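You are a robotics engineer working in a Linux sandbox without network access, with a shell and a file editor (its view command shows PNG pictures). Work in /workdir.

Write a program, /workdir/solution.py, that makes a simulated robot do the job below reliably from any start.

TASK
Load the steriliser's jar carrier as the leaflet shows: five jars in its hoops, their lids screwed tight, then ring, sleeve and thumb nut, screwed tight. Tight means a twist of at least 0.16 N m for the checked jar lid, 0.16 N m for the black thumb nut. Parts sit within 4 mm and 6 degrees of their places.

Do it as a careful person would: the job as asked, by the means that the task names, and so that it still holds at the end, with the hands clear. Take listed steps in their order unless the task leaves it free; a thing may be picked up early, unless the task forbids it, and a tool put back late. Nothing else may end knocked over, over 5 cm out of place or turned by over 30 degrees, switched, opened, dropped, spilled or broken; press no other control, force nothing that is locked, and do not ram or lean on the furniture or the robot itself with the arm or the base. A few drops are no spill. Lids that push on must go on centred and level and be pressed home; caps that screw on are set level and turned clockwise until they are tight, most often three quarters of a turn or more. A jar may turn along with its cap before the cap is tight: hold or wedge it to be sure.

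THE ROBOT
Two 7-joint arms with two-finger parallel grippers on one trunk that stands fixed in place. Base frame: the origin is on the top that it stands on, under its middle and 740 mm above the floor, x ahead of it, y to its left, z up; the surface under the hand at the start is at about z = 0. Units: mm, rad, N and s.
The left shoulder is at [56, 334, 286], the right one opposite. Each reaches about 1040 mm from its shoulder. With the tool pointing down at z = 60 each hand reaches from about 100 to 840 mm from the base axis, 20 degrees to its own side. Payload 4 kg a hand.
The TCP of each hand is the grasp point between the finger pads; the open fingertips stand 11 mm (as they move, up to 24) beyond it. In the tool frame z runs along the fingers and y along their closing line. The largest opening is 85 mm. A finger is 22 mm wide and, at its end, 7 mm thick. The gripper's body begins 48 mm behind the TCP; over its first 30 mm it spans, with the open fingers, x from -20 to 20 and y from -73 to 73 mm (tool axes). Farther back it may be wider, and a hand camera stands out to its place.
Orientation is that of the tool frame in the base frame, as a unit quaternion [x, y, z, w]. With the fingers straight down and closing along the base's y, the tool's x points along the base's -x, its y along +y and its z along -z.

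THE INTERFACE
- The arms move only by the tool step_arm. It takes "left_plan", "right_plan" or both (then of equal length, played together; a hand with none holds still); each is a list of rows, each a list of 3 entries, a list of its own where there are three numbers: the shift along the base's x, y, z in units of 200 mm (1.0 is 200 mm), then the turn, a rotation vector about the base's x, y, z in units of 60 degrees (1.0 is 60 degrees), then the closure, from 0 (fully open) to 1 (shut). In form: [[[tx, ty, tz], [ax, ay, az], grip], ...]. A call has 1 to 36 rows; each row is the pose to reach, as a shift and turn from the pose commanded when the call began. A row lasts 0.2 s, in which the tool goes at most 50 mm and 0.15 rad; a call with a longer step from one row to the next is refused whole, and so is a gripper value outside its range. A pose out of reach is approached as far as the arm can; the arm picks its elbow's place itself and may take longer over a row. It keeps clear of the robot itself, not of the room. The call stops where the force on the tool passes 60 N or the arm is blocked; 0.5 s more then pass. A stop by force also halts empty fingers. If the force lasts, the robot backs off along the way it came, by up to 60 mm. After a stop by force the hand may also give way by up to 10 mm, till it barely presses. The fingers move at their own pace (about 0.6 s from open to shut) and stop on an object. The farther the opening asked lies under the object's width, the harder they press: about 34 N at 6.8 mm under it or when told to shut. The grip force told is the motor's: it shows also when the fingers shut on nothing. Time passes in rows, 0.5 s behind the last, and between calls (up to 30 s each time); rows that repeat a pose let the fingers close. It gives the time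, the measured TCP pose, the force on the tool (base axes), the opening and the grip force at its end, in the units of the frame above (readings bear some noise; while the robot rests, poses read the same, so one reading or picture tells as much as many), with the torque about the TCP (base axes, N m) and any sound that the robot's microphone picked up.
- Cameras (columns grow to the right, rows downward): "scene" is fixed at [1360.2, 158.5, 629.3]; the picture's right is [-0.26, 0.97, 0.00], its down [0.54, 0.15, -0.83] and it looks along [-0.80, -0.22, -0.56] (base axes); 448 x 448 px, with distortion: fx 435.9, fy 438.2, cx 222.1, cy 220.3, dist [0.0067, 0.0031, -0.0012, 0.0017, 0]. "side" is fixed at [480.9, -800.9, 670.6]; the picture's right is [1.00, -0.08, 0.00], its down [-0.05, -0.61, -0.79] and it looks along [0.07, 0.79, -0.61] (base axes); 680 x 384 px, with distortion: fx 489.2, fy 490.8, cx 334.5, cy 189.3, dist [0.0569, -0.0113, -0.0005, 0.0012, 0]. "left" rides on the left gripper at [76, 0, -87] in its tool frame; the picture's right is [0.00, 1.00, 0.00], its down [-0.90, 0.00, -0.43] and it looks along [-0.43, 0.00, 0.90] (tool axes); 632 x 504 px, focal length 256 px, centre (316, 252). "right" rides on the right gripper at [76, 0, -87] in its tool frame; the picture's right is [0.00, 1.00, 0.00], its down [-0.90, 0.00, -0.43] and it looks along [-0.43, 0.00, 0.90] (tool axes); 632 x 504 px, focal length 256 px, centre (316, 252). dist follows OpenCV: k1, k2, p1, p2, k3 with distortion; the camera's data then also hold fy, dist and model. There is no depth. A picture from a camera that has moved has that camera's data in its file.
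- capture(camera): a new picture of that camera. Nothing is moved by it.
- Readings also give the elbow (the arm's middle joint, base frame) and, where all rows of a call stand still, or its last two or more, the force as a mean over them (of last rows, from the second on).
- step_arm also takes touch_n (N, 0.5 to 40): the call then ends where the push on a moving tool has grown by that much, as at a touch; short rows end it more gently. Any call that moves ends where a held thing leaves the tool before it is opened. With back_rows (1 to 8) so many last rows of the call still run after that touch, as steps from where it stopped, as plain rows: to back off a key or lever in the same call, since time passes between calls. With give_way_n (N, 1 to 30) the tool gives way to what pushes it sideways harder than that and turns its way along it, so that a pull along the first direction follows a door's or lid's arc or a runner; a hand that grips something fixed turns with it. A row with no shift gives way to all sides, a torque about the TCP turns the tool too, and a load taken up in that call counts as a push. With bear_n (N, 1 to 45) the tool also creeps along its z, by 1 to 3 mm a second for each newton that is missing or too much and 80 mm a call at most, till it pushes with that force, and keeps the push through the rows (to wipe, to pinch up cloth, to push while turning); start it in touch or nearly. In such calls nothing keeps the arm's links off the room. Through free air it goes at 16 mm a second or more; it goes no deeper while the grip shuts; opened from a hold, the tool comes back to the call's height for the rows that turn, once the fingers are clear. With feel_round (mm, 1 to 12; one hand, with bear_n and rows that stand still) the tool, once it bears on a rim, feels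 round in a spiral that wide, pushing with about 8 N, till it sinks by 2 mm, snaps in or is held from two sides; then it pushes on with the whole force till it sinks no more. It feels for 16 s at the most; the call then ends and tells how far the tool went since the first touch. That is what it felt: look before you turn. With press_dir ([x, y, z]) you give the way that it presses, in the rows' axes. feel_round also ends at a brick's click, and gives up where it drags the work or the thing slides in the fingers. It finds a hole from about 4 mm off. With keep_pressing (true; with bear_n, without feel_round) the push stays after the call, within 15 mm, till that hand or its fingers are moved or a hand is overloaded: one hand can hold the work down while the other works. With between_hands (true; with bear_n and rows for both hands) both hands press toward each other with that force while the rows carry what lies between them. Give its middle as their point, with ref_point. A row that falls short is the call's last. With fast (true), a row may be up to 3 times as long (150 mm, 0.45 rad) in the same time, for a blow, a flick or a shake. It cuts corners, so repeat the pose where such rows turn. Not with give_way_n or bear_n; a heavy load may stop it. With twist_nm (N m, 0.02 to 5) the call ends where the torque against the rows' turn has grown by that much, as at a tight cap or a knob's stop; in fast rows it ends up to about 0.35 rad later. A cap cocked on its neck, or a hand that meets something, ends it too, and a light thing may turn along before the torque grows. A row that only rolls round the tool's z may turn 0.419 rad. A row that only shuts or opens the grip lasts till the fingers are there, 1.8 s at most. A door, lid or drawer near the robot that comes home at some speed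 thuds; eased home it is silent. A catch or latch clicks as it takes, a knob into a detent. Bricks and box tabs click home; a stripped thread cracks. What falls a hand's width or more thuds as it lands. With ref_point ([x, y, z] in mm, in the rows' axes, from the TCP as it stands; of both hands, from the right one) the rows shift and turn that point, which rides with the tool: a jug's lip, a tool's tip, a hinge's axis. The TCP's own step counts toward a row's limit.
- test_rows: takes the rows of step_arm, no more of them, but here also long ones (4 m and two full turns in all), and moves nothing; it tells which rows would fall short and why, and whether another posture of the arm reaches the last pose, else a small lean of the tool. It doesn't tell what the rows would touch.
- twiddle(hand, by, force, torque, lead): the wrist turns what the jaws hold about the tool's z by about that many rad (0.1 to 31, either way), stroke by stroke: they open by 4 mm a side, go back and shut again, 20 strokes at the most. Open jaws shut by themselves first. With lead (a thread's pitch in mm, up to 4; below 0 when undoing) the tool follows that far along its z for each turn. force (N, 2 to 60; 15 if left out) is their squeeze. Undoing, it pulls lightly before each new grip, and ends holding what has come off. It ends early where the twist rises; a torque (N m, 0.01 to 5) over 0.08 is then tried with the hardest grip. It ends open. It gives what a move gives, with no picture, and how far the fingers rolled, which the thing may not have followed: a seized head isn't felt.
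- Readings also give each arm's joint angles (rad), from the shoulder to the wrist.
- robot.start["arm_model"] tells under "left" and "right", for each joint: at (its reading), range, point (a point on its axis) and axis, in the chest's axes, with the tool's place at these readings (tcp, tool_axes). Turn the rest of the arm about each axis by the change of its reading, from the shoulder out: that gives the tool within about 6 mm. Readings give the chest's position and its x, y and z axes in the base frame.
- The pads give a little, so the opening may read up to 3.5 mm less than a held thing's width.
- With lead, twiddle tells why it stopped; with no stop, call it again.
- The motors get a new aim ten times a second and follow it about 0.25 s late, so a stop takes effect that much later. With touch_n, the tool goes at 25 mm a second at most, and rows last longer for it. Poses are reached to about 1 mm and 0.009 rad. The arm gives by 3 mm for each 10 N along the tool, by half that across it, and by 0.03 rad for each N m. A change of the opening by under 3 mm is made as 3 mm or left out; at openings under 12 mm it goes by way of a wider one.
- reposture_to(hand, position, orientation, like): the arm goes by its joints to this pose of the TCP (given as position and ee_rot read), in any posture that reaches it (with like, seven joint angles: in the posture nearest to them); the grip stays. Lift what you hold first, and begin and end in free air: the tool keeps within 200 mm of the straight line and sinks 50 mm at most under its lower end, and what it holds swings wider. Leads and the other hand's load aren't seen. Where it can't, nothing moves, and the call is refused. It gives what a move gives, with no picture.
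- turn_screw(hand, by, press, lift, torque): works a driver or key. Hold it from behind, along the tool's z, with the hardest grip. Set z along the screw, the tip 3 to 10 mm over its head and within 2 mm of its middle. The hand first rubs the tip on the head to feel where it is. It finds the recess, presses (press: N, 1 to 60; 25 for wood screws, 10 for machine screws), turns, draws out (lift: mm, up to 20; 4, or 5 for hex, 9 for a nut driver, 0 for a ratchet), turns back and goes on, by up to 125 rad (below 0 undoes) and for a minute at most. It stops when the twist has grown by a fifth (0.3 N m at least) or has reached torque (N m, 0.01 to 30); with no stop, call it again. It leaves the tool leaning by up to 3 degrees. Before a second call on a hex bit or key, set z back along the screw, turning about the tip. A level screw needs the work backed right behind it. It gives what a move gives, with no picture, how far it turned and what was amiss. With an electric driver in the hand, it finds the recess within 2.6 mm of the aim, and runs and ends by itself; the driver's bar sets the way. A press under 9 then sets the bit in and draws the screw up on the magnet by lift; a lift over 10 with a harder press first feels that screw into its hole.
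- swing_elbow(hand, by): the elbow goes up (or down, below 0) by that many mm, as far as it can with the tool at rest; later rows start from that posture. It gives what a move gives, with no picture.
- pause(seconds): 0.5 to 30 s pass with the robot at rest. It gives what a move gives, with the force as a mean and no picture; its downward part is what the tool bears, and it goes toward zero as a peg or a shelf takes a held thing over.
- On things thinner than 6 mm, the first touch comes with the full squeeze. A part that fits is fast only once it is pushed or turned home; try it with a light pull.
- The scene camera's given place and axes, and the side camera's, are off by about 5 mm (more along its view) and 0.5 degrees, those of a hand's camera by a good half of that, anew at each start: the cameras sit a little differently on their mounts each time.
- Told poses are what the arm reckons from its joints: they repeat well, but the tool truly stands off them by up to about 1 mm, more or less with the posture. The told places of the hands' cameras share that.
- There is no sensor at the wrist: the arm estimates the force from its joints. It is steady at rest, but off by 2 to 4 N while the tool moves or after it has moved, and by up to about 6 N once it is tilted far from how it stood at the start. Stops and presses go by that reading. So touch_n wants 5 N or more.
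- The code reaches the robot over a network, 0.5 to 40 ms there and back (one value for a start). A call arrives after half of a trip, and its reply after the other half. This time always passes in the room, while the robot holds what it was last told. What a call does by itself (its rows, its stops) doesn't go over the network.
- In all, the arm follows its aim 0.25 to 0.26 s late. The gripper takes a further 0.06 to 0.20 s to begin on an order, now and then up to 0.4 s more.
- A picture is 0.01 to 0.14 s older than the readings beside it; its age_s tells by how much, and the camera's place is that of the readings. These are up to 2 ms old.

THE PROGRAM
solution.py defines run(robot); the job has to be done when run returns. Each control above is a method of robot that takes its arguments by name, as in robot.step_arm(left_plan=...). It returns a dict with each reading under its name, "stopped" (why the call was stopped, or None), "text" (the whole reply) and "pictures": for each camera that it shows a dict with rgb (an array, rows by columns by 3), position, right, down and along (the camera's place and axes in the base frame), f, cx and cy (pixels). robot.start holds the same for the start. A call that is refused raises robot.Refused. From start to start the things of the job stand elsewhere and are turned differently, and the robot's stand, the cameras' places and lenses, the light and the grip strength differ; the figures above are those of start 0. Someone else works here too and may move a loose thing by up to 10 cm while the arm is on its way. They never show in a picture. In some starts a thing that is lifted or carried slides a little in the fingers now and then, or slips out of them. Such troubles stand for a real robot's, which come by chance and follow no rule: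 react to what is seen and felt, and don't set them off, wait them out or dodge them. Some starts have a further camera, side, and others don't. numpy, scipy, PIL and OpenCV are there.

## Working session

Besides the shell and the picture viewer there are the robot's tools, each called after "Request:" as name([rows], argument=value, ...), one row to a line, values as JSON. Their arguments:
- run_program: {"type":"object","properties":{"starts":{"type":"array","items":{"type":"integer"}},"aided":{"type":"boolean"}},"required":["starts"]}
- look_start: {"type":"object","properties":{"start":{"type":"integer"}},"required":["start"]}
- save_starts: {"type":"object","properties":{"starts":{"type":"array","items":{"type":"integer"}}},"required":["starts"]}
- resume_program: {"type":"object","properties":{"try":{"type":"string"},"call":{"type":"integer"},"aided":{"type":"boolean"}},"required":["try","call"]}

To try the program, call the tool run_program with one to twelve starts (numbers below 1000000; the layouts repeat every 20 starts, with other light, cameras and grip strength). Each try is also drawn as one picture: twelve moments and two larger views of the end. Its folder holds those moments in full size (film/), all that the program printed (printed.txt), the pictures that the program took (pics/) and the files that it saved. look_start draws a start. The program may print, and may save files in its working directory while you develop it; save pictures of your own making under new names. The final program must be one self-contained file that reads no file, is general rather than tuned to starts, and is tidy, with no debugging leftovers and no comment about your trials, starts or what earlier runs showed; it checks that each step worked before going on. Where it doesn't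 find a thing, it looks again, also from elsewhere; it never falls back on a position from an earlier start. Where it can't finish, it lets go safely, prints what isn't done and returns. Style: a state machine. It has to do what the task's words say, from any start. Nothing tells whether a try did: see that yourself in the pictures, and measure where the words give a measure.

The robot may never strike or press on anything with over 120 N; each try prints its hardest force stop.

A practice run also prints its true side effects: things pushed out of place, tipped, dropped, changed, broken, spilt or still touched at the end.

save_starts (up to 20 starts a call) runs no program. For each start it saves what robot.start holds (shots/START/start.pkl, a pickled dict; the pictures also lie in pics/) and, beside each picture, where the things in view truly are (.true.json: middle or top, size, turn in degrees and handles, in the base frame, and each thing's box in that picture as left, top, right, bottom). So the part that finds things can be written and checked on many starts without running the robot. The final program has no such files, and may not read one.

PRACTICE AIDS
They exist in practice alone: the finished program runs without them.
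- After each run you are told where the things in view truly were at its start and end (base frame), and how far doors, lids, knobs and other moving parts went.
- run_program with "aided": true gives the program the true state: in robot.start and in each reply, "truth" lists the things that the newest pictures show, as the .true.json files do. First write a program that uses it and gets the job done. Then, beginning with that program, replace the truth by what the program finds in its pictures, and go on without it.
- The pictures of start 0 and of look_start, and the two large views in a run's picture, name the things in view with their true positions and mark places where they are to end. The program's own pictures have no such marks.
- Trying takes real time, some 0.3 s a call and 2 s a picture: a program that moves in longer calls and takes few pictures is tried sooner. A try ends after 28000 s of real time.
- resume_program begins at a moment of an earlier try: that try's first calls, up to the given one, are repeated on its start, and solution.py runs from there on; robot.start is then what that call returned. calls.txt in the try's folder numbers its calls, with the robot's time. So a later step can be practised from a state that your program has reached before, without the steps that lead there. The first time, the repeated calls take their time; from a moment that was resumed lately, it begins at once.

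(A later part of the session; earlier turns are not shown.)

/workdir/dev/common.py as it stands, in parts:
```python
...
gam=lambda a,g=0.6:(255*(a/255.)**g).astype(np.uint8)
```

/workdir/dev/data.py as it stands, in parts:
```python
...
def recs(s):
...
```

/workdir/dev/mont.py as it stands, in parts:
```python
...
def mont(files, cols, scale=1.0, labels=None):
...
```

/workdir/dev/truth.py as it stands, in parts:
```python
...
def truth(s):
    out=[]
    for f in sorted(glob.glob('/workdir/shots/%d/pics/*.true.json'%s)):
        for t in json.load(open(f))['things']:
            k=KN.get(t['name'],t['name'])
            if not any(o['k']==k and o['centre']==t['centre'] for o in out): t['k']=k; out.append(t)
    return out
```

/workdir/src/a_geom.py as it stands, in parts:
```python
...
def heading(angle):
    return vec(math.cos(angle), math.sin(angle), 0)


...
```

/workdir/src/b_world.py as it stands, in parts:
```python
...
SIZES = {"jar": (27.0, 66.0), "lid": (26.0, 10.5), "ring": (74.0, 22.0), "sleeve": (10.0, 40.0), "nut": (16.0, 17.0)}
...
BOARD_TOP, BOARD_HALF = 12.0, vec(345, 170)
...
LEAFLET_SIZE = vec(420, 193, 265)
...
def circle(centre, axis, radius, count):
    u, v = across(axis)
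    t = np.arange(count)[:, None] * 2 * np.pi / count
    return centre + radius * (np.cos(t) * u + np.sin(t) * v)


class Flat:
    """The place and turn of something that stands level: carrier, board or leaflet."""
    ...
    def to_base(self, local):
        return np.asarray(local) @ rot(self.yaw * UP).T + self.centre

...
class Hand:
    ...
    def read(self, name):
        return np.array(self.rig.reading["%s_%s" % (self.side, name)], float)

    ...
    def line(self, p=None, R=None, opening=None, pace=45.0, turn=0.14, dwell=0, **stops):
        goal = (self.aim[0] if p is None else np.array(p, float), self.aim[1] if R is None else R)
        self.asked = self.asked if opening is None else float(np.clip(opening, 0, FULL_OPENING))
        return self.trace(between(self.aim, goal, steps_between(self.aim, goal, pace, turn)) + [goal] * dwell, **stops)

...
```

```bash
cd /workdir && for f in dev/x8.py dev/x9.py dev/x10.py dev/x11.py dev/x12.py dev/lib.py dev/ds.py dev/data.py dev/p1.py dev/p2.py dev/c1.py dev/off.py dev/truth.py dev/par.sh dev/sl.sh dev/common.py; do echo "#### $f"; cat $f; done
```

```text
#### dev/x8.py
def press_twist(x,H,P,yaw,op,F):
    LOG('VARIANT',op,F); H.set_opening(op); H.line(at_height(P,118),tool(yaw+0.45),turn=0.14)
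    H.line(at_height(P,105),pace=3,touch_n=6); z=H.pose[0][2]; f0=H.read('wrist_force')[2]
    H.line(at_height(P,z-10),pace=4,twist_nm=2); f1=H.read('wrist_force')[2]
    for s in range(3):
        f=H.read('wrist_force')[2]
        H.line(H.aim[0]+vec(*(P-H.pose[0])[:2],-(F-f)*0.42),pace=4,twist_nm=2)
        H.line(R=tool(yaw+0.15-0.3*s),turn=0.08,twist_nm=0.9); t0=H.read('torque')[2]
        x.T(H,['lid','rill'],P)
        if s>=1:
            H.line(opening=op-(4 if s==1 else 0),dwell=1,twist_nm=2); LOG('DIFF %.2f'%(t0-H.read('torque')[2]))
    H.line(at_height(P,120),pace=10,twist_nm=2)
    H.line(at_height(P,170)); x.T(H,['lid','rill','carr'],P)
def run(robot):
    T=robot.capture(camera='scene')['truth']; x=X(robot,T); w=x.w; H=x.R
    w.leaflet=Flat(211,17,np.radians(82)); LOG(w.things)
    w.things=[t for t in w.things if t.kind!='jar' and t.centre[2]<70]+[Thing('jar',(*p,53)) for p in ((429,-47),(476,-109),(552,-84),(551,-6),(476,17))]
    w.things+=[Thing('lid',(*p,83)) for p in ((429,-47),(476,-109))]
    for k in (1,0):
        P=w.of('jar')[k].centre; inw=bearing(w.carrier.centre-P)
        yaw=x.best(H,P,(150,110),inw+np.radians([0,180]),40,w.things,(0.45,0,-0.45))
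        press_twist(x,H,P,yaw,*((36,40),(32,40))[k])
    x.park(H); H=x.L
    for k,lid in zip((2,3,4),sorted([l for l in w.of('lid') if l.centre[2]<70],key=lambda t:t.centre[1])):
        x.pick(H,lid,8.5,64)
        jar=w.of('jar')[k]; P=jar.centre; inw=bearing(w.carrier.centre-P)
        yaw=x.best(H,P,(117,100),inw+np.radians([0,180]),60,[jar,lid],(0.6,0,-0.6),go=False)
        P=vec(*x.T(H,['rill'],P)[0]['centre']); H.line(at_height(P,115),tool(yaw+0.6))
        H.line(at_height(P,90),pace=3,touch_n=5); x.T(H,['lid','rill'],P); z=H.pose[0][2]
        for s in range(4):
            H.line(at_height(P,z-3),twist_nm=2); z-=0.9 if s<3 else 0
            H.line(at_height(P,z-3),tool(yaw-0.6),twist_nm=0.6)
            H.line(opening=60,dwell=1,twist_nm=2); H.line(at_height(P,z),twist_nm=2)
            if s<3: H.line(R=tool(yaw+0.6),turn=0.4); H.set_opening(44)
        H.line(at_height(P,125)); H.load=None; lid.centre=at_height(P,83)
        P=vec(*x.T(H,['lid','rill'],P)[0]['centre'])
        press_twist(x,H,P,yaw,*((34,35),(34,45),(38,45))[k-2])
    H.line(at_height(P,260))
#### dev/x9.py
def press_twist(x,H,P,yaw,op,F):
    LOG('VARIANT',op,F); H.set_opening(op); H.line(at_height(P,118),tool(yaw+0.45),turn=0.14)
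    H.line(at_height(P,105),pace=3,touch_n=6); z=H.pose[0][2]; f0=H.read('wrist_force')[2]
    out=unit(at_height(P-H.chain.shoulder,0))
    H.line(at_height(P,z)-18*(UP+0.2*out),pace=4,twist_nm=2)
    for s in range(2):
        f=H.read('wrist_force')[2]
        H.line(H.aim[0]+vec(*(P-H.pose[0])[:2],0)-(F-f)*0.5*(UP+0.2*out),pace=4,twist_nm=2); LOG('F',H.read('wrist_force'))
        H.line(R=tool(yaw+0.15-0.3*s),turn=0.08,twist_nm=0.9); t0=H.read('torque')[2]
        x.T(H,['lid','rill'],P)
    H.line(opening=op-5,dwell=1,twist_nm=2); LOG('DIFF %.2f'%(t0-H.read('torque')[2]))
    H.line(at_height(P,120),pace=10,twist_nm=2)
    H.line(at_height(P,170)); x.T(H,['lid','rill','carr'],P)
def run(robot):
    T=robot.capture(camera='scene')['truth']; x=X(robot,T); w=x.w; H=x.R
    w.leaflet=Flat(211,17,np.radians(82))
    w.things=[t for t in w.things if t.kind!='jar' and t.centre[2]<70]+[Thing('jar',(*p,53)) for p in ((429,-47),(476,-109),(552,-84),(551,-6),(476,17))]
    w.things+=[Thing('lid',(*p,83)) for p in ((429,-47),(476,-109))]
    H=x.L; w.things+=[Thing('lid',(551,-82,83))]; press_twist(x,H,vec(551,-82,0),2.537,20,46)
    for k,lid in zip((3,4),sorted([l for l in w.of('lid') if l.centre[2]<70],key=lambda t:t.centre[1])):
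      for attempt in range(3):
        try:
            x.pick(H,lid,8.5,64)
            jar=w.of('jar')[k]; P=jar.centre; inw=bearing(w.carrier.centre-P)
            yaw=x.best(H,P,(117,100),inw+np.radians([0,180]),60,[jar,lid],(0.6,0,-0.6),go=False)
            break
        except Trouble as e:
            LOG('TROUBLE',e); H.load=None; H.set_opening(85); H.line(H.aim[0]+UP*80)
            lid.centre=vec(*x.T(H,['lid'],H.aim[0])[0]['centre'])
      if 1:
        P=vec(*x.T(H,['rill'],P)[0]['centre']); H.line(at_height(P,115),tool(yaw+0.6))
        H.line(at_height(P,90),pace=3,touch_n=5); x.T(H,['lid','rill'],P); z=H.pose[0][2]
        for s in range(4):
            H.line(at_height(P,z-3),twist_nm=2); z-=0.9 if s<3 else 0
            H.line(at_height(P,z-3),tool(yaw-0.6),twist_nm=0.6)
            H.line(opening=60,dwell=1,twist_nm=2); H.line(at_height(P,z),twist_nm=2)
            if s<3: H.line(R=tool(yaw+0.6),turn=0.4); H.set_opening(44)
        H.line(at_height(P,125)); H.load=None; lid.centre=at_height(P,83)
        P=vec(*x.T(H,['lid','rill'],P)[0]['centre'])
        press_twist(x,H,P,yaw,*(0,(22,44),(20,48))[k-2])
    H.line(at_height(P,260))
#### dev/x10.py
def rel(x,H,P,k):
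    l,j=x.T(H,['lid','rill'],P,False); tot=(l['yaw']-j['yaw']-(-130,-87,20,128,31)[k])%360-360
    return tot,j['yaw'],vec(*l['centre'])
def pt(x,H,P,y0,y1,op,F,close,measure=True):
    H.line(at_height(P,118),tool(y0),opening=op+close,dwell=1)
    H.line(at_height(P,105),pace=3,touch_n=6); z=H.pose[0][2]; f0=H.read('wrist_force')[2]
    way=-(UP+0.2*unit(at_height(P-H.chain.shoulder,0)))
    H.line(at_height(P,z)+14*way,pace=5,twist_nm=2); f1=H.read('wrist_force')[2]
    k=np.clip(14/(f1-f0+2),0.4,0.7)
    H.line(H.aim[0]+(F-f1)*k*way,opening=op,pace=5,twist_nm=2); f2=H.read('wrist_force')[2]; z2=H.pose[0][2]; w2=H.opening
    H.line(R=tool(y1),turn=0.1,twist_nm=0.9); t0=H.read('torque')[2]; f3=H.read('wrist_force')[2]; z3=H.pose[0][2]; w3=H.opening; off=gap(H.pose[0],P)
    if measure: H.line(opening=op-5,dwell=1,twist_nm=2)
    t1=H.read('torque')[2]
    H.line(at_height(P,120),pace=12,twist_nm=2)
    return 'f %.0f %.0f %.0f sink %.1f %.1f w %.1f %.1f off %.1f Tz %.2f diff %.2f'%(f1,f2,f3,z-z2,z-z3,w2,w3,off,t0,t0-t1)
def run(robot):
    T=robot.capture(camera='scene')['truth']; x=X(robot,T); w=x.w
    w.leaflet=Flat(211,17,np.radians(82)); PP=((431,-45),(477,-109),(550,-83),(549,-5),(474,18))
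    w.things=[t for t in w.things if t.kind not in ('jar','lid')]+[Thing('jar',(*p,53)) for p in PP]+[Thing('lid',(*p,83)) for p in PP]
    for H,ks in ((x.L,(3,2)),(x.R,(1,0))):
        for k in ks:
            P=vec(*PP[k],0); inw=bearing(w.carrier.centre-P)
            yaw=x.best(H,P,(150,110),inw+np.radians([0,180]),40,w.things,(0.3,0,-0.3))
            for op,F,close in ((30,44,4),(34,44,4),(34,38,4),(32,44,0)):
                a,ja,P=rel(x,H,P,k)
                pt(x,H,P,yaw-0.15,yaw+0.15,32,36,4,False); b,jb,P=rel(x,H,P,k)
                s=pt(x,H,P,yaw+0.2,yaw-0.2,op,F,close); c,jc,P=rel(x,H,P,k)
                LOG('RES',H.side[0],k,(op,F,close),'rel',a,b,c,'jar',jc-jb,s)
            H.line(at_height(P,170))
        x.park(H)
#### dev/x11.py
def run(robot):
    T=robot.capture(camera='scene')['truth']; x=X(robot,T); w=x.w; H=x.L
    w.leaflet=Flat(211,17,np.radians(82)); PP=((431,-45),(477,-109),(550,-83),(549,-5),(474,18))
    w.things=[t for t in w.things if t.kind not in ('jar','lid')]+[Thing('jar',(*p,53)) for p in PP]+[Thing('lid',(*p,83)) for p in PP]
    C=w.carrier.centre; H.set_opening(45); H.line(at_height(C,215),twist_nm=2); x.T(H,['ring'],C)
    for kind,depth,w0,foot,offs,nm in (('sleeve',18,40,110,(1.5,2.5,0),'sleeve'),('nut',12,50,150,(0,),'nut')):
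        t=w.of(kind)[0]; z=x.pick(H,t,depth,w0); up=z-t.foot[2]
        yaw=x.best(H,C,(178+up,foot+up),np.radians(np.arange(0,360,30)),t.grip_width,[t,'carrier'],(0.8,0,-0.8) if kind=='nut' else (0,),go=False)
        for o in offs:
            P=C+vec(o,0,0); H.line(at_height(P,178+up)); x.T(H,[nm],C); LOG('OFFSET',o)
            st=H.line(at_height(P,foot+up-3),pace=5,touch_n=6); LOG('foot',H.pose[0][2]-up,H.read('wrist_force')); x.T(H,[nm,'carr'],C)
            if o==2.5 and H.pose[0][2]-up>160:
                H.line(dwell=2,bear_n=8,feel_round=5); x.T(H,[nm,'carr'],C)
            if o: H.line(at_height(H.pose[0],178+up),pace=15,twist_nm=2)
        if kind!='nut':
            H.set_opening(w0); H.line(at_height(C,230)); H.load=None; t.centre=at_height(C,foot+t.height/2); x.T(H,[nm,'carr'],C)
    for s in range(8):
        z=H.pose[0][2]; H.line(at_height(C,z-2),twist_nm=2)
        st=H.line(at_height(C,z-2.3),tool(yaw-0.8),twist_nm=0.3); t0=H.read('torque')[2]
        H.line(opening=42,dwell=1,twist_nm=2); LOG('DIFF %.2f'%(t0-H.read('torque')[2])); a=x.T(H,['nut','carr'],C)[0]
        H.line(at_height(C,a['centre'][2]-8.5+up),twist_nm=2); H.line(R=tool(yaw+0.8),turn=0.4); H.set_opening(24)
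#### dev/x12.py
def run(robot):
    T=robot.capture(camera='scene')['truth']; x=X(robot,T); w=x.w; H=x.L; C=w.carrier.centre; yaw=bearing(-H.pose[1][:,0])-0.8
    for i in range(4):
        r=x.rig.call('twiddle',hand='left',by=20,lead=1.5,torque=0.25,force=15); print(r['text'][-600:] if i==0 else '', r['stopped'],[k for k in r if not k.startswith(('left','right'))]); a=x.T(H,['nut','carr','ring'],C)[0]
        if a['foot_top_z'][0]<=150: break
    H.aim=H.pose; H.asked=H.opening; z=H.pose[0][2]
    for s,tw in enumerate((0.2,0.25,0.3)):
        H.line(at_height(C,z),tool(yaw+0.5),opening=42,turn=0.14); H.set_opening(23)
        st=H.line(at_height(C,z),tool(yaw-0.3),turn=0.05,twist_nm=tw); t0=H.read('torque')[2]
        H.line(opening=42,dwell=1,twist_nm=2); LOG('DIFF %.2f'%(t0-H.read('torque')[2])); a=x.T(H,['nut','carr','ring'],C)[0]
    H.line(at_height(C,260)); x.T(H,['nut','carr','ring'],C)
#### dev/lib.py
import sys,glob; sys.path.insert(0,'/workdir/dev')
from data import *
cv2.setNumThreads(1)
for _f in sorted(glob.glob('/workdir/src/*.py')): exec(compile(open(_f).read(),_f,'exec'))
#### dev/ds.py
exec(open('/workdir/dev/lib.py').read())
def mounts(s): return pickle.load(open('/workdir/v/mount%d.pkl'%s,'rb'))
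def tthing(t): 
    th=Thing(t['k'],t['centre']); th.centre[2]=np.mean(t['foot_top_z']); th.true_tilt=t['tilt']; th.tyaw=t['yaw']
    if t['tilt']>60: th.axis=heading(np.radians(t['yaw']-90))
    return th
def close(s,kind=None):
    R=recs(s); M=mounts(s)
    for a,b in zip(R,R[1:]):
        if a['t']=='far' and b['t']=='near' and kind in (None,a['tag'][1]):
            c=[t for t in b['truth']+a['truth'] if t['k']==a['tag'][1]]
            t=min(c,key=lambda t:gap(t['centre'],a['tag'][2]))
            yield tthing(t),[View(loadpic(r['path']),M[r['cam']],85) for r in (a,b)],b['truth']
#### dev/data.py
import sys,glob,json,pickle
sys.path.insert(0,'/workdir/dev')
from common import *
KN={'small rillettes jar':'jar','checked jar lid':'lid','clamping ring':'ring','wooden sleeve':'sleeve','black thumb nut':'nut','jar carrier':'carrier','leaflet':'leaflet','jar board':'board'}
def rundir(s): return glob.glob('/workdir/runs/02[123]_start%d'%s)[0]
def recs(s):
    d=rundir(s); out=json.load(open(d+'/rec.json'))
    files=sorted(f[:-4] for f in glob.glob(d+'/pics/*.png') if '/000_' not in f); assert len(files)==len(out)
    for r,f in zip(out,files):
        r['path']=f; assert f.endswith(r['cam'])
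        r['truth']=[dict(t,k=KN[t['name']]) for t in r['truth'] if t['name'] in KN]
        r['t']=r['tag'] if isinstance(r['tag'],str) else r['tag'][0]
    return out
#### dev/p1.py
exec(open('/workdir/dev/ds.py').read())
for s in map(int,sys.argv[1:]):
    t0=time.time(); M=mounts(s); RR=recs(s); R=[r for r in RR if r['cam'] in M and r['t'] in('survey',)]; T={t['k']:t for r in RR[:8] for t in r['truth']}
    TT=[tthing(t) for t in {(t['k'],*t['centre']):t for r in RR[:8] for t in r['truth'] if t['k'] in SIZES}.values()]
    V=[View(loadpic(r['path']),M[r['cam']],85) for r in R]
    w=World(); w.carrier=Flat(*T['carrier']['centre'][:2],0); find_furniture(w,V); line='%d'%s
    for look in ('ring','lid','jar','lying jar','nut','sleeve','lying sleeve'):
        kind=look.split()[-1]; want=[t for t in TT if t.look==look]; others=[t for t in TT if list(EDGES).index(t.look)!=list(EDGES).index(look) and ['ring','lid','jar','lying jar','nut','sleeve','lying sleeve'].index(t.look)<['ring','lid','jar','lying jar','nut','sleeve','lying sleeve'].index(look)]
        if look.startswith('ly') and not want and s%4: continue
        t1=time.time(); F=search_parts(w,look,V,COUNTS[kind] if look==kind else 2,others); good=[];bad=[0]
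        for th,v in F:
            m=[t for t in want if gap(t.centre,th.centre)<8]
            if m: good.append((v,norm(m[0].centre-th.centre),abs(np.degrees(th.tilt)-m[0].true_tilt)))
            elif not any(gap(t.centre,th.centre)<25 and t.kind==kind for t in TT): bad.append(v)
        g=np.array(good).reshape(-1,3)
        line+=' |%s %s%s/%.2f'%(look[:2]+look[6:7],'MISS ' if len(good)<len(want) else '','%.2f e%.0f,%.0f'%(g[:,0].min(),g[:,1].max(),g[:,2].max()) if len(g) else '',max(bad))
    print(line,'%.0fs'%(time.time()-t0),flush=True)
#### dev/p2.py
exec(open('/workdir/dev/ds.py').read())
out=[]
for s in map(int,sys.argv[1:]):
    RR=recs(s); T={t['k']:t for r in RR[:8] for t in r['truth']}; rng=np.random.default_rng(s); P=pickle.load(open('/workdir/v/poses_%d.pkl'%s,'rb'))
    w=World(); w.carrier=Flat(*[t for r in RR for t in r['truth'] if t['k']=='carrier'][-1]['centre'][:2],0); w.board,w.leaflet=[Flat(*T[k]['centre'][:2],np.radians(T[k]['yaw'])) for k in('board','leaflet')]
    for t,V,TT in close(s):
        others=[tthing(o) for o in TT if o['k'] in SIZES and gap(o['centre'],t.centre)>5]
        ref=min((p for k,p in P.items() if k[0]==t.kind),key=lambda p:gap(p[0],t.centre))
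        for n,vs in (('two',V),('near',V[1:])):
            t0=time.time(); F=search_parts(w,t.look,vs,1,others,t.centre+rng.normal(size=3)*3,14)
            if not F: print('MISS',s,n,t); continue
            f=F[0]; e=f.centre-ref[0]; a=np.degrees(angle_between(f.axis,ref[1])); a=min(a,180-a) if t.kind=='sleeve' else a
            sp=(np.degrees(f.spin)-t.tyaw-90+36)%72-36 if t.kind=='ring' else 0
            out.append((t.look+(' tilted' if 1<t.true_tilt<60 else '')+' '+n,gap(e,[0,0]),abs(e[2]),a,f.value,abs(sp),time.time()-t0))
            if norm(e)>2 or a>4: print('OFF',s,n,t.look,t.true_tilt,e.round(1),round(a),round(f.value,2))
for k in sorted({o[0] for o in out}):
    a=np.array([o[1:] for o in out if o[0]==k]); print(k,len(a),'mean',a.mean(0),'max',a.max(0)[[0,1,2,4]],'min',a[:,3].min().round(2))
#### dev/c1.py
exec(open('/workdir/dev/lib.py').read())
for s in map(int,sys.argv[1:]):
    t0=time.time(); R=recs(s); M={'left':np.zeros(6),'right':np.zeros(6)}
    V=[(r,View(loadpic(r['path']),M[r['cam']],85)) for r in R if r['t'] in('survey','calib') and r['cam'] in M]
    c=search_carrier([v for r,v in V if r['t']=='survey'],vec(480,-30,0),320); o=[]
    for h in M:
        try: k0=calibrate([v for r,v in V if r['cam']==h and r['t']=='survey'],c); n0=calibrate.dbg[0]
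        except Trouble: k0=c; n0=0
        m0=M[h].copy(); vs=[v for r,v in V if r['cam']==h]
        k=search_carrier(vs[-1:],c.centre,220); k=calibrate(vs,k)
        P=vec(0,30,130); e=(m0[:3]+rot(m0[3:])@P)-(M[h][:3]+rot(M[h][3:])@P)
        o+=[h[0],n0,calibrate.dbg[0],e.round(1),(k0.centre-k.centre)[:2].round(1)]
    print(s,*o,'%.1f'%(time.time()-t0))
    pickle.dump(M,open('/workdir/v/mount%d.pkl'%s,'wb'))
#### dev/off.py
import pickle,sys,time,types,os
sys.path.insert(0,'/workdir/dev'); from truth import truth
os.chdir('/workdir/v')
def setq(H,q,w=None):
    p,R,_,_=H.chain.forward(q); r=dict(H.rig.reading); r[H.side+'_position']=p[0]; r[H.side+'_ee_rot']=Rotation.from_matrix(R[0]).as_quat(); r[H.side+'_joint angles']=np.array(q)
    if w is not None: r[H.side+'_gripper_width']=w
    H.rig.reading=r; H.aim=H.pose
#### dev/truth.py
import json,glob,numpy as np
KN={'small rillettes jar':'jar','checked jar lid':'lid','clamping ring':'ring','wooden sleeve':'sleeve','black thumb nut':'nut','jar carrier':'carrier','leaflet':'leaflet','jar board':'board'}
def truth(s):
    out=[]
    for f in sorted(glob.glob('/workdir/shots/%d/pics/*.true.json'%s)):
        for t in json.load(open(f))['things']:
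            k=KN.get(t['name'],t['name'])
            if not any(o['k']==k and o['centre']==t['centre'] for o in out): t['k']=k; out.append(t)
    return out
#### dev/par.sh
#!/bin/bash
export OMP_NUM_THREADS=1 OPENBLAS_NUM_THREADS=1
python3 $1 $(seq 20 29) > /tmp/a.txt 2>&1 & python3 $1 $(seq 30 39) > /tmp/b.txt 2>&1; wait; cat /tmp/a.txt /tmp/b.txt | sed 's/  */ /g'
#### dev/sl.sh
#!/bin/bash
d=runs/$(ls /workdir/runs | tail -1); [ -n "$2" ] && d=runs/$2
grep -v "capture" /workdir/$d/log.txt | grep -E "$1" | sed "s/'bear_n'/b/; s/'twist_nm'/tw/; s/'touch_n'/tn/; s/step //; s/\.0,/,/g; s/\.0\]/]/g; s/the force on the tool changed by.*/touch/; s/  */ /g; s/stopped in row/STOP/; s/(.* hand)//"
#### dev/common.py
import sys,json,glob,pickle,os,time
sys.path.insert(0,'/workdir/dev')
from mont import mont
import cv2, numpy as np
np.set_printoptions(precision=2,suppress=True,linewidth=170)
def loadpic(path):
    path=path.replace('.png','')
    d=json.load(open(path+'.json')); d['rgb']=cv2.imread(path+'.png')[:,:,::-1].copy()
    for k in ('position','right','down','along'): d[k]=np.array(d[k])
    return d
def proj(d,P):
    X=(np.asarray(P,float)-d['position'])@np.array([d['right'],d['down'],d['along']]).T
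    return X[...,:2]/X[...,2:]*d['f']+[d['cx'],d['cy']]
def rectify(d,o,u,v,hu,hv,res):
    a=np.arange(-hu,hu+1e-6,res);b=np.arange(-hv,hv+1e-6,res)
    P=np.array(o,float)+a[None,:,None]*np.array(u)+b[:,None,None]*np.array(v)
    m=proj(d,P).astype(np.float32)
    return cv2.remap(d['rgb'][:,:,::-1].copy(),m[...,0],m[...,1],cv2.INTER_CUBIC)
def grid(im,hu,hv,res,step=10):
    im=im.copy();o=im.copy()
    for a in np.arange(-(hu//step)*step,hu+1,step):
        x=int(round((a+hu)/res));cv2.line(im,(x,0),(x,im.shape[0]),(0,255,0) if a%(5*step) else (0,255,255),1)
    for a in np.arange(-(hv//step)*step,hv+1,step):
        x=int(round((a+hv)/res));cv2.line(im,(0,x),(im.shape[1],x),(0,255,0) if a%(5*step) else (0,255,255),1)
    return cv2.addWeighted(im,0.3,o,0.7,0)
gam=lambda a,g=0.6:(255*(a/255.)**g).astype(np.uint8)
```

```bash
cd /workdir && sed -n 185,215p src/b_world.py; ls runs; cat dev/mont.py; cat start0/pics/000_scene.true.json | head -c 2500
```

```text
# ---------------------------------------------------------------- the arms

FULL_OPENING = 85.0


def fingertip(opening):
    """How far the fingertips stand beyond the TCP."""
    return float(np.interp(opening, [0, 20, 32, 52, 60, 72, 85], [24, 24, 23.3, 20.5, 18.7, 15.4, 11]))


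def hand_spheres(opening):
    """Spheres (x, y, z, radius) in the tool frame that cover the gripper."""
    y, tip, shut = opening / 2, fingertip(opening), 1 - opening / FULL_OPENING
    half = [(x, y + out, tip - back, 0) for x in (-11, 0, 11)
            for out, back in ((0, 0), (7, 0), (0, 12), (12, 10), (0, 25), (13, 24), (0, 38), (14, 38))]
    outer = np.linspace(vec(y + 24, tip - 54), vec(62 - 7 * shut ** 2, -88 + 23 * shut), 4)
    inner = np.linspace(vec(y + 8, tip - 48), vec(13, -82), 4)
    half += [(x, a, b, 10) for x in (-8, 8) for a, b in np.vstack([outer, inner])]
    half += [(0, 10, -66, 18), (0, 28, -82, 20), (-42, 4, -92, 15), (-42, 4, -110, 15), (58, 24, -153, 25)]
    half += [(27 * math.cos(a), 27 * math.sin(a), -108, 13) for a in np.radians([22, 67, 112, 157])]
    middle = [(82, 0, -99, 20), (52, 0, -114, 11), (58, 0, -153, 25)]
    middle += [(0, 0, z, 41) for z in (-135, -170, -205, -240, -275)]
    return np.vstack([half, np.array(half) * vec(1, -1, 1, 1), middle])


def link_spheres(points):
    """Centres and radii of spheres that cover the links, from the foot to the wrist."""
    shoulder, elbow, wrist = points[:, 1], points[:, 3], points[:, 5]
    foot = points[:, 0] * vec(1, 1, 0)
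002_start0
003_start0
004_start0
005_start0
006_start0
007_start0
008_start0
009_start0
010_start2
011_start2
012_start2
013_start2
014_start2
015_start2
016_start2
017_start2
018_start2
019_start2
020_start2
021_start21
021_start38
022_start20
022_start22
022_start23
022_start24
022_start25
022_start26
022_start27
022_start28
022_start29
023_start30
023_start31
023_start32
023_start33
023_start34
023_start35
023_start36
023_start37
023_start39
import sys, cv2, numpy as np
def mont(files, cols, scale=1.0, labels=None):
    ims=[]
    for i,f in enumerate(files):
        im=cv2.imread(f) if isinstance(f,str) else f.copy()
        if im is None: im=np.zeros((10,10,3),np.uint8)
        if scale!=1: im=cv2.resize(im,None,fx=scale,fy=scale,interpolation=cv2.INTER_AREA if scale<1 else cv2.INTER_CUBIC)
        if labels: cv2.putText(im,str(labels[i]),(4,16),0,0.55,(0,255,255),2)
        ims.append(im)
    h=max(i.shape[0] for i in ims); w=max(i.shape[1] for i in ims)
    rows=(len(ims)+cols-1)//cols
    out=np.zeros((rows*h,cols*w,3),np.uint8)
    for k,im in enumerate(ims):
        r,c=divmod(k,cols); out[r*h:r*h+im.shape[0],c*w:c*w+im.shape[1]]=im
    return outcat: start0/pics/000_scene.true.json: No such file or directory
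```

View /workdir/start0/pics/000_scene.png

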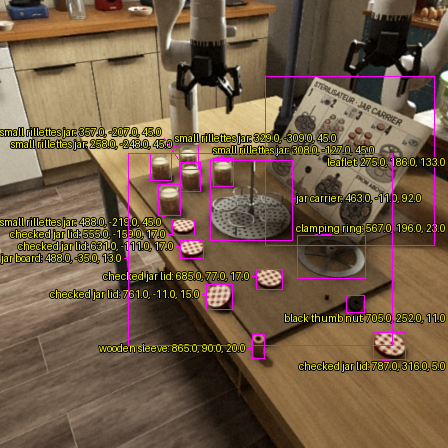

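```bash
cd /workdir && cat > dev/map.py <<'EOF'
exec(open('/workdir/dev/lib.py').read())
from truth import truth
ims=[]
for s in range(20):
    im=np.full((330,330,3),255,np.uint8); f=lambda p:(int(165-p[1]*0.3),int(315-p[0]*0.31))
    for sy in (330,-330): cv2.circle(im,f((60,sy)),18,(0,0,0),1)
    for t in truth(s):
        k=t['k']; c=t['centre']; F=Flat(c[0],c[1],np.radians(t['yaw']))
        if k in('board','leaflet'):
            h=BOARD_HALF if k=='board' else LEAFLET_SIZE[:2]/2
            cv2.polylines(im,[np.array([f(F.to_base((*(h*sg),0))) for sg in((1,1),(1,-1),(-1,-1),(-1,1))])],True,(90,90,90) if k=='board' else (200,0,200),1)
        elif k=='carrier': cv2.circle(im,f(c),31,(120,120,120),1)
        elif k in SIZES:
            col={'jar':(0,140,220),'lid':(0,0,255),'ring':(200,100,0),'sleeve':(0,150,0),'nut':(0,0,0)}[k]
            cv2.circle(im,f(c),int(SIZES[k][0]*0.3+.5),col,-1 if t['tilt']>3 else 1)
            if t['tilt']>60: cv2.line(im,f(c),f(np.array(c)+60*heading(np.radians(t['yaw']-90))),col,2)
    cv2.putText(im,str(s),(4,16),0,0.6,(0,0,0),2); ims.append(im)
cv2.imwrite('/workdir/v/map.png',mont(ims,5))
EOF
python3 dev/map.py
```

```text
(no output)
```

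View /workdir/v/map.png

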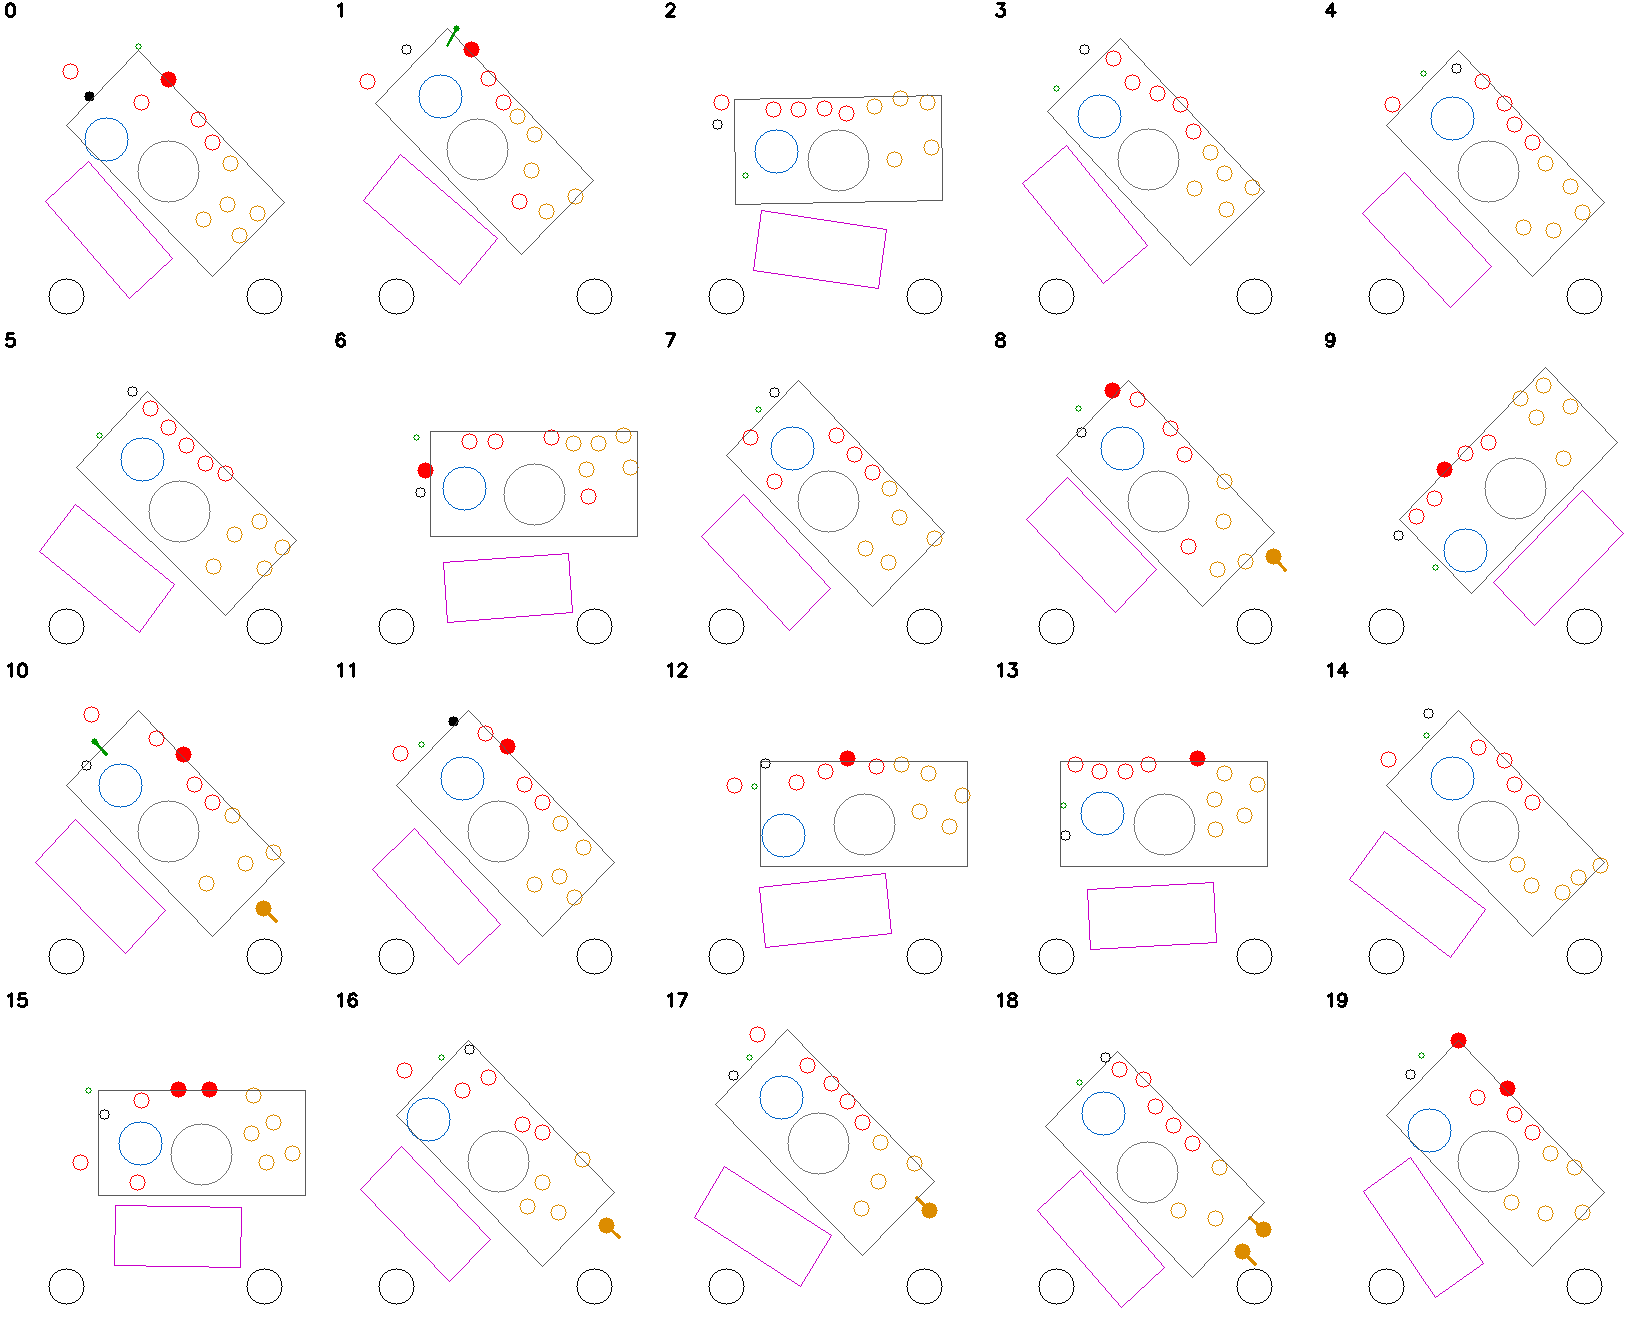

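```bash
cd /workdir && ls runs/016_start2/pics | grep png | tr '\n' ' '; ls runs/019_start2/pics | grep png | tr '\n' ' '; ls runs/010_start2/pics | grep png | tr '\n' ' '; python3 - <<'EOF'
import sys; sys.path.insert(0,'dev')
from data import *
R=recs(25)
print([(r['n'],[ (t['centre'],t['yaw']) for t in r['truth'] if t['k']=='carrier']) for r in R[:12]])
EOF
```

```text
370_scene.png 377_left.png 380_left.png 384_left.png 389_left.png 395_left.png 398_left.png 423_left.png 431_left.png 434_left.png 438_left.png 441_left.png 447_left.png 450_left.png 476_left.png 483_left.png 486_left.png 490_left.png 515_left.png 516_scene.png 519_left.png 523_left.png 530_left.png 532_left.png 535_left.png 537_left.png 539_left.png 542_left.png 545_left.png 548_left.png 551_left.png 558_left.png 560_left.png 564_left.png 571_left.png 579_left.png 586_left.png 593_left.png 601_left.png 608_left.png 615_left.png 000_left.png 000_right.png 000_scene.png 000_side.png 005_right.png 015_right.png 017_right.png 022_right.png 027_right.png 034_right.png 036_right.png 041_right.png 044_right.png 053_right.png 058_right.png 063_right.png 067_right.png 075_right.png 077_right.png 082_right.png 085_right.png [(6, [([431.0, -47.0, 92.0], 46.0)]), (8, [([431.0, -47.0, 92.0], 46.0)]), (10, [([431.0, -47.0, 92.0], 46.0)]), (13, [([431.0, -47.0, 92.0], 46.0)]), (15, [([431.0, -47.0, 92.0], 46.0)]), (17, [([431.0, -47.0, 92.0], 46.0)]), (19, [([431.0, -47.0, 92.0], 46.0)]), (20, [([431.0, -47.0, 92.0], 46.0)]), (22, [([377.0, -72.0, 92.0], 45.0)]), (24, [([377.0, -72.0, 92.0], 45.0)]), (26, [([377.0, -72.0, 92.0], 45.0)]), (28, [([377.0, -72.0, 92.0], 45.0)])]
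```

```bash
cd /workdir && python3 - <<'EOF'
import sys; sys.path.insert(0,'dev')
from common import *
f=['runs/010_start2/pics/075_right.png','runs/010_start2/pics/077_right.png','runs/016_start2/pics/389_left.png','runs/016_start2/pics/438_left.png','runs/019_start2/pics/519_left.png','runs/019_start2/pics/535_left.png']
cv2.imwrite('v/m.png',gam(mont(f,3,0.85,[x[-14:] for x in f]),0.75))
EOF
```

```text
(no output)
```

View /workdir/v/m.png

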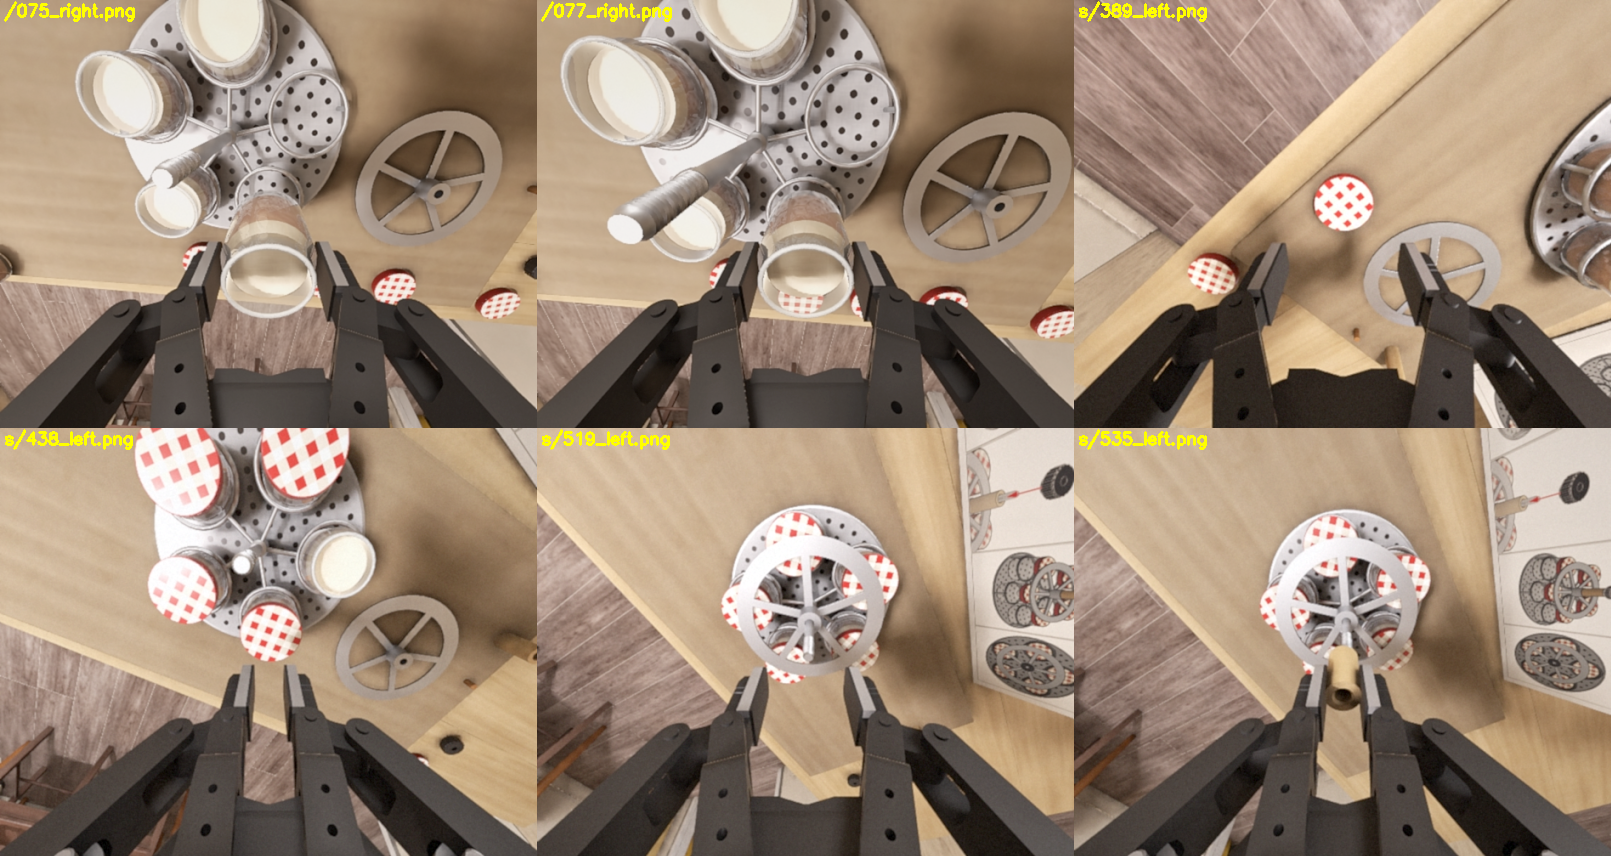

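```bash
cd /workdir && grep -h "stopped\|STOP" runs/01[0-9]_start2/log.txt | sed 's/.*stopped/stopped/' | sed 's/[0-9.]\+/N/g' | sort | uniq -c | sort -rn | head -12; grep -h -B3 -A3 "left the tool" runs/01*_start2/log.txt | cut -c1-260 | head -40; free -g | head -2
```

```text
     17 stopped in row N (left hand): the force on the tool changed by as much as was asked; the commanded pose now lies on the row's line, as far along as the tool got
     16 stopped in row N (right hand): the force on the tool changed by as much as was asked; the commanded pose now lies on the row's line, as far along as the tool got
      8 stopped in row N (left hand): the held thing left the tool; the commanded pose is now the measured one
      2 stopped in row N (right hand): the held thing left the tool; the commanded pose is now the measured one
      2 stopped (right hand): the held thing left the tool; the commanded pose is now the measured one
      1 stopped in row N (left hand): it sank and bears again, or is held from two sides; the commanded pose is now the measured one
  109    #76 step r t102 [687.0, -342.3, 73.1] yaw -40 tilt 0.2 Fz 0.3 Tz -0.12 w 54.0 33.7 
  110    #77 step r t102 [687.0, -343.3, 144.1] yaw -40 tilt 0.1 Fz -0.2 Tz 0.01 w 54.0 0.1 
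  110 best (4.986083848094112, np.float64(-1.2391837689159737), 5.35562819051302)
  111    #78 repo r t103 [687.2, -343.2, 143.9] yaw -40 tilt 0.2 Fz 0.3 Tz -0.02 w 9.7 3.1  stopped (right hand): the held thing left the tool; the commanded pose is now the measured one
--
  107    #8 step r t102 [687.4, -342.6, 73.1] yaw -40 tilt 0.3 Fz 0.2 Tz -0.13 w 54.0 34.1 
  108    #9 step r t102 [686.8, -342.9, 117.9] yaw -40 tilt 0.1 Fz -2.0 Tz 0.02 w 54.0 33.9 
  108 best (4.971233848094114, np.float64(-1.2391837689159755), 5.35562819051302)
  110    #10 repo r t104 [692.7, -343.1, 208.7] yaw -40 tilt 0.9 Fz 5.3 Tz 0.0 w 1.3 3.4  heard: thud stopped (right hand): the held thing left the tool; the commanded pose is now the measured one
--
  289 PRESSED
  290    #133 capture {'camera': 'right'}
  290 TRUTH [('jar lid', [478.0, -108.0, 83.0], -90.0, 0, [78.0, 88.0]), ('tes jar', [478.0, -108.0, 53.0], -166.0, 0, [20.0, 86.0])]
  293    #134 step r t275 [478.8, -107.9, 120.0] yaw -124 tilt 0.1 Fz 0.1 Tz -0.04 w 20.4 0.0 {'twist_nm': 2} stopped in row 2 (right hand): the held thing left the tool; the commanded pose is now the measured one
  294    #135 step r t276 [479.0, -108.5, 117.9] yaw -90 tilt 0.2 Fz 0.8 Tz 0.05 w 20.4 0.0 
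  295    #136 step r t278 [478.8, -108.3, 117.7] yaw -124 tilt 0.3 Fz 1.2 Tz 0.06 w 20.4 0.1 
  295 AIR
--
  360 TRUTH [('jar lid', [429.0, -48.0, 83.0], -35.0, 0, [78.0, 88.0]), ('tes jar', [429.0, -48.0, 53.0], -61.0, 0, [20.0, 86.0])]
  374    #37 step r t344 [428.6, -48.3, 96.5] yaw 155 tilt 0.9 Fz 17.0 Tz 0.09 w 50.4 12.1 {'twist_nm': 2}
  374 DIFF 0.10
  377    #38 step r t345 [429.0, -47.6, 119.4] yaw 155 tilt 0.3 Fz -1.2 Tz 0.03 w 37.7 0.2 {'twist_nm': 2} stopped in row 4 (right hand): the held thing left the tool; the commanded pose is now the measured one
  377    #39 step r t346 [429.2, -47.4, 170.4] yaw 155 tilt 0.4 Fz 0.0 Tz 0.01 w 36.8 0.1 
  378    #40 capture {'camera': 'right'}
  378 TRUTH [('jar lid', [431.0, -46.0, 83.0], -36.0, 0, [78.0, 88.0]), ('tes jar', [431.0, -46.0, 53.0], -61.0, 0, [20.0, 86.0]), ('carrier', [497.0, -46.0, 92.0], 91.0, 0, [12.0, 171.0])]
--
  185 TRUTH [('jar lid', [552.0, -83.0, 83.0], 89.0, 0, [78.0, 88.0]), ('tes jar', [552.0, -83.0, 53.0], -90.0, 0, [20.0, 86.0])]
  196    #51 step l t417 [550.2, -84.2, 104.0] yaw 137 tilt 1.3 Fz 31.7 Tz 0.13 w 34.9 14.3 {'twist_nm': 2}
  196 DIFF 0.10
  198    #52 step l t418 [552.5, -82.9, 119.8] yaw 137 tilt 0.2 Fz 0.3 Tz -0.02 w 19.6 0.4 {'twist_nm': 2} stopped in row 4 (left hand): the held thing left the tool; the commanded pose is now the measured one
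  198    #53 step l t419 [551.8, -83.0, 170.9] yaw 137 tilt 0.2 Fz 1.5 Tz 0.15 w 23.7 0.1 
  199    #54 capture {'camera': 'left'}
  199 TRUTH [('jar lid', [551.0, -82.0, 83.0], 88.0, 0, [78.0, 88.0]), ('tes jar', [551.0, -82.0, 53.0], -91.0, 0, [20.0, 86.0]), ('carrier', [497.0, -46.0, 92.0], 91.0, 0, [12.0, 171.0])]
--
  134 TRUTH [('jar lid', [551.0, -82.0, 83.0], 88.0, 0, [78.0, 88.0]), ('tes jar', [551.0, -82.0, 53.0], -91.0, 0, [20.0, 86.0])]
  137    #13 step l t434 [549.3, -84.4, 109.2] yaw 136 tilt 1.6 Fz 40.4 Tz 0.03 w 18.8 11.4 {'twist_nm': 2}
  137 DIFF 0.16
  140    #14 step l t435 [550.2, -81.3, 119.3] yaw 137 tilt 0.2 Fz 1.0 Tz 0.11 w 14.8 0.1 {'twist_nm': 2} stopped in row 5 (left hand): the held thing left the tool; the commanded pose is now the measured one
  140    #15 step l t436 [551.0, -81.6, 170.0] yaw 137 tilt 0.2 Fz -0.3 Tz 0.05 w 14.8 0.1 
  141    #16 capture {'camera': 'left'}
               total        used        free      shared  buff/cache   available
Mem:               3           0           3           0           0           3
```

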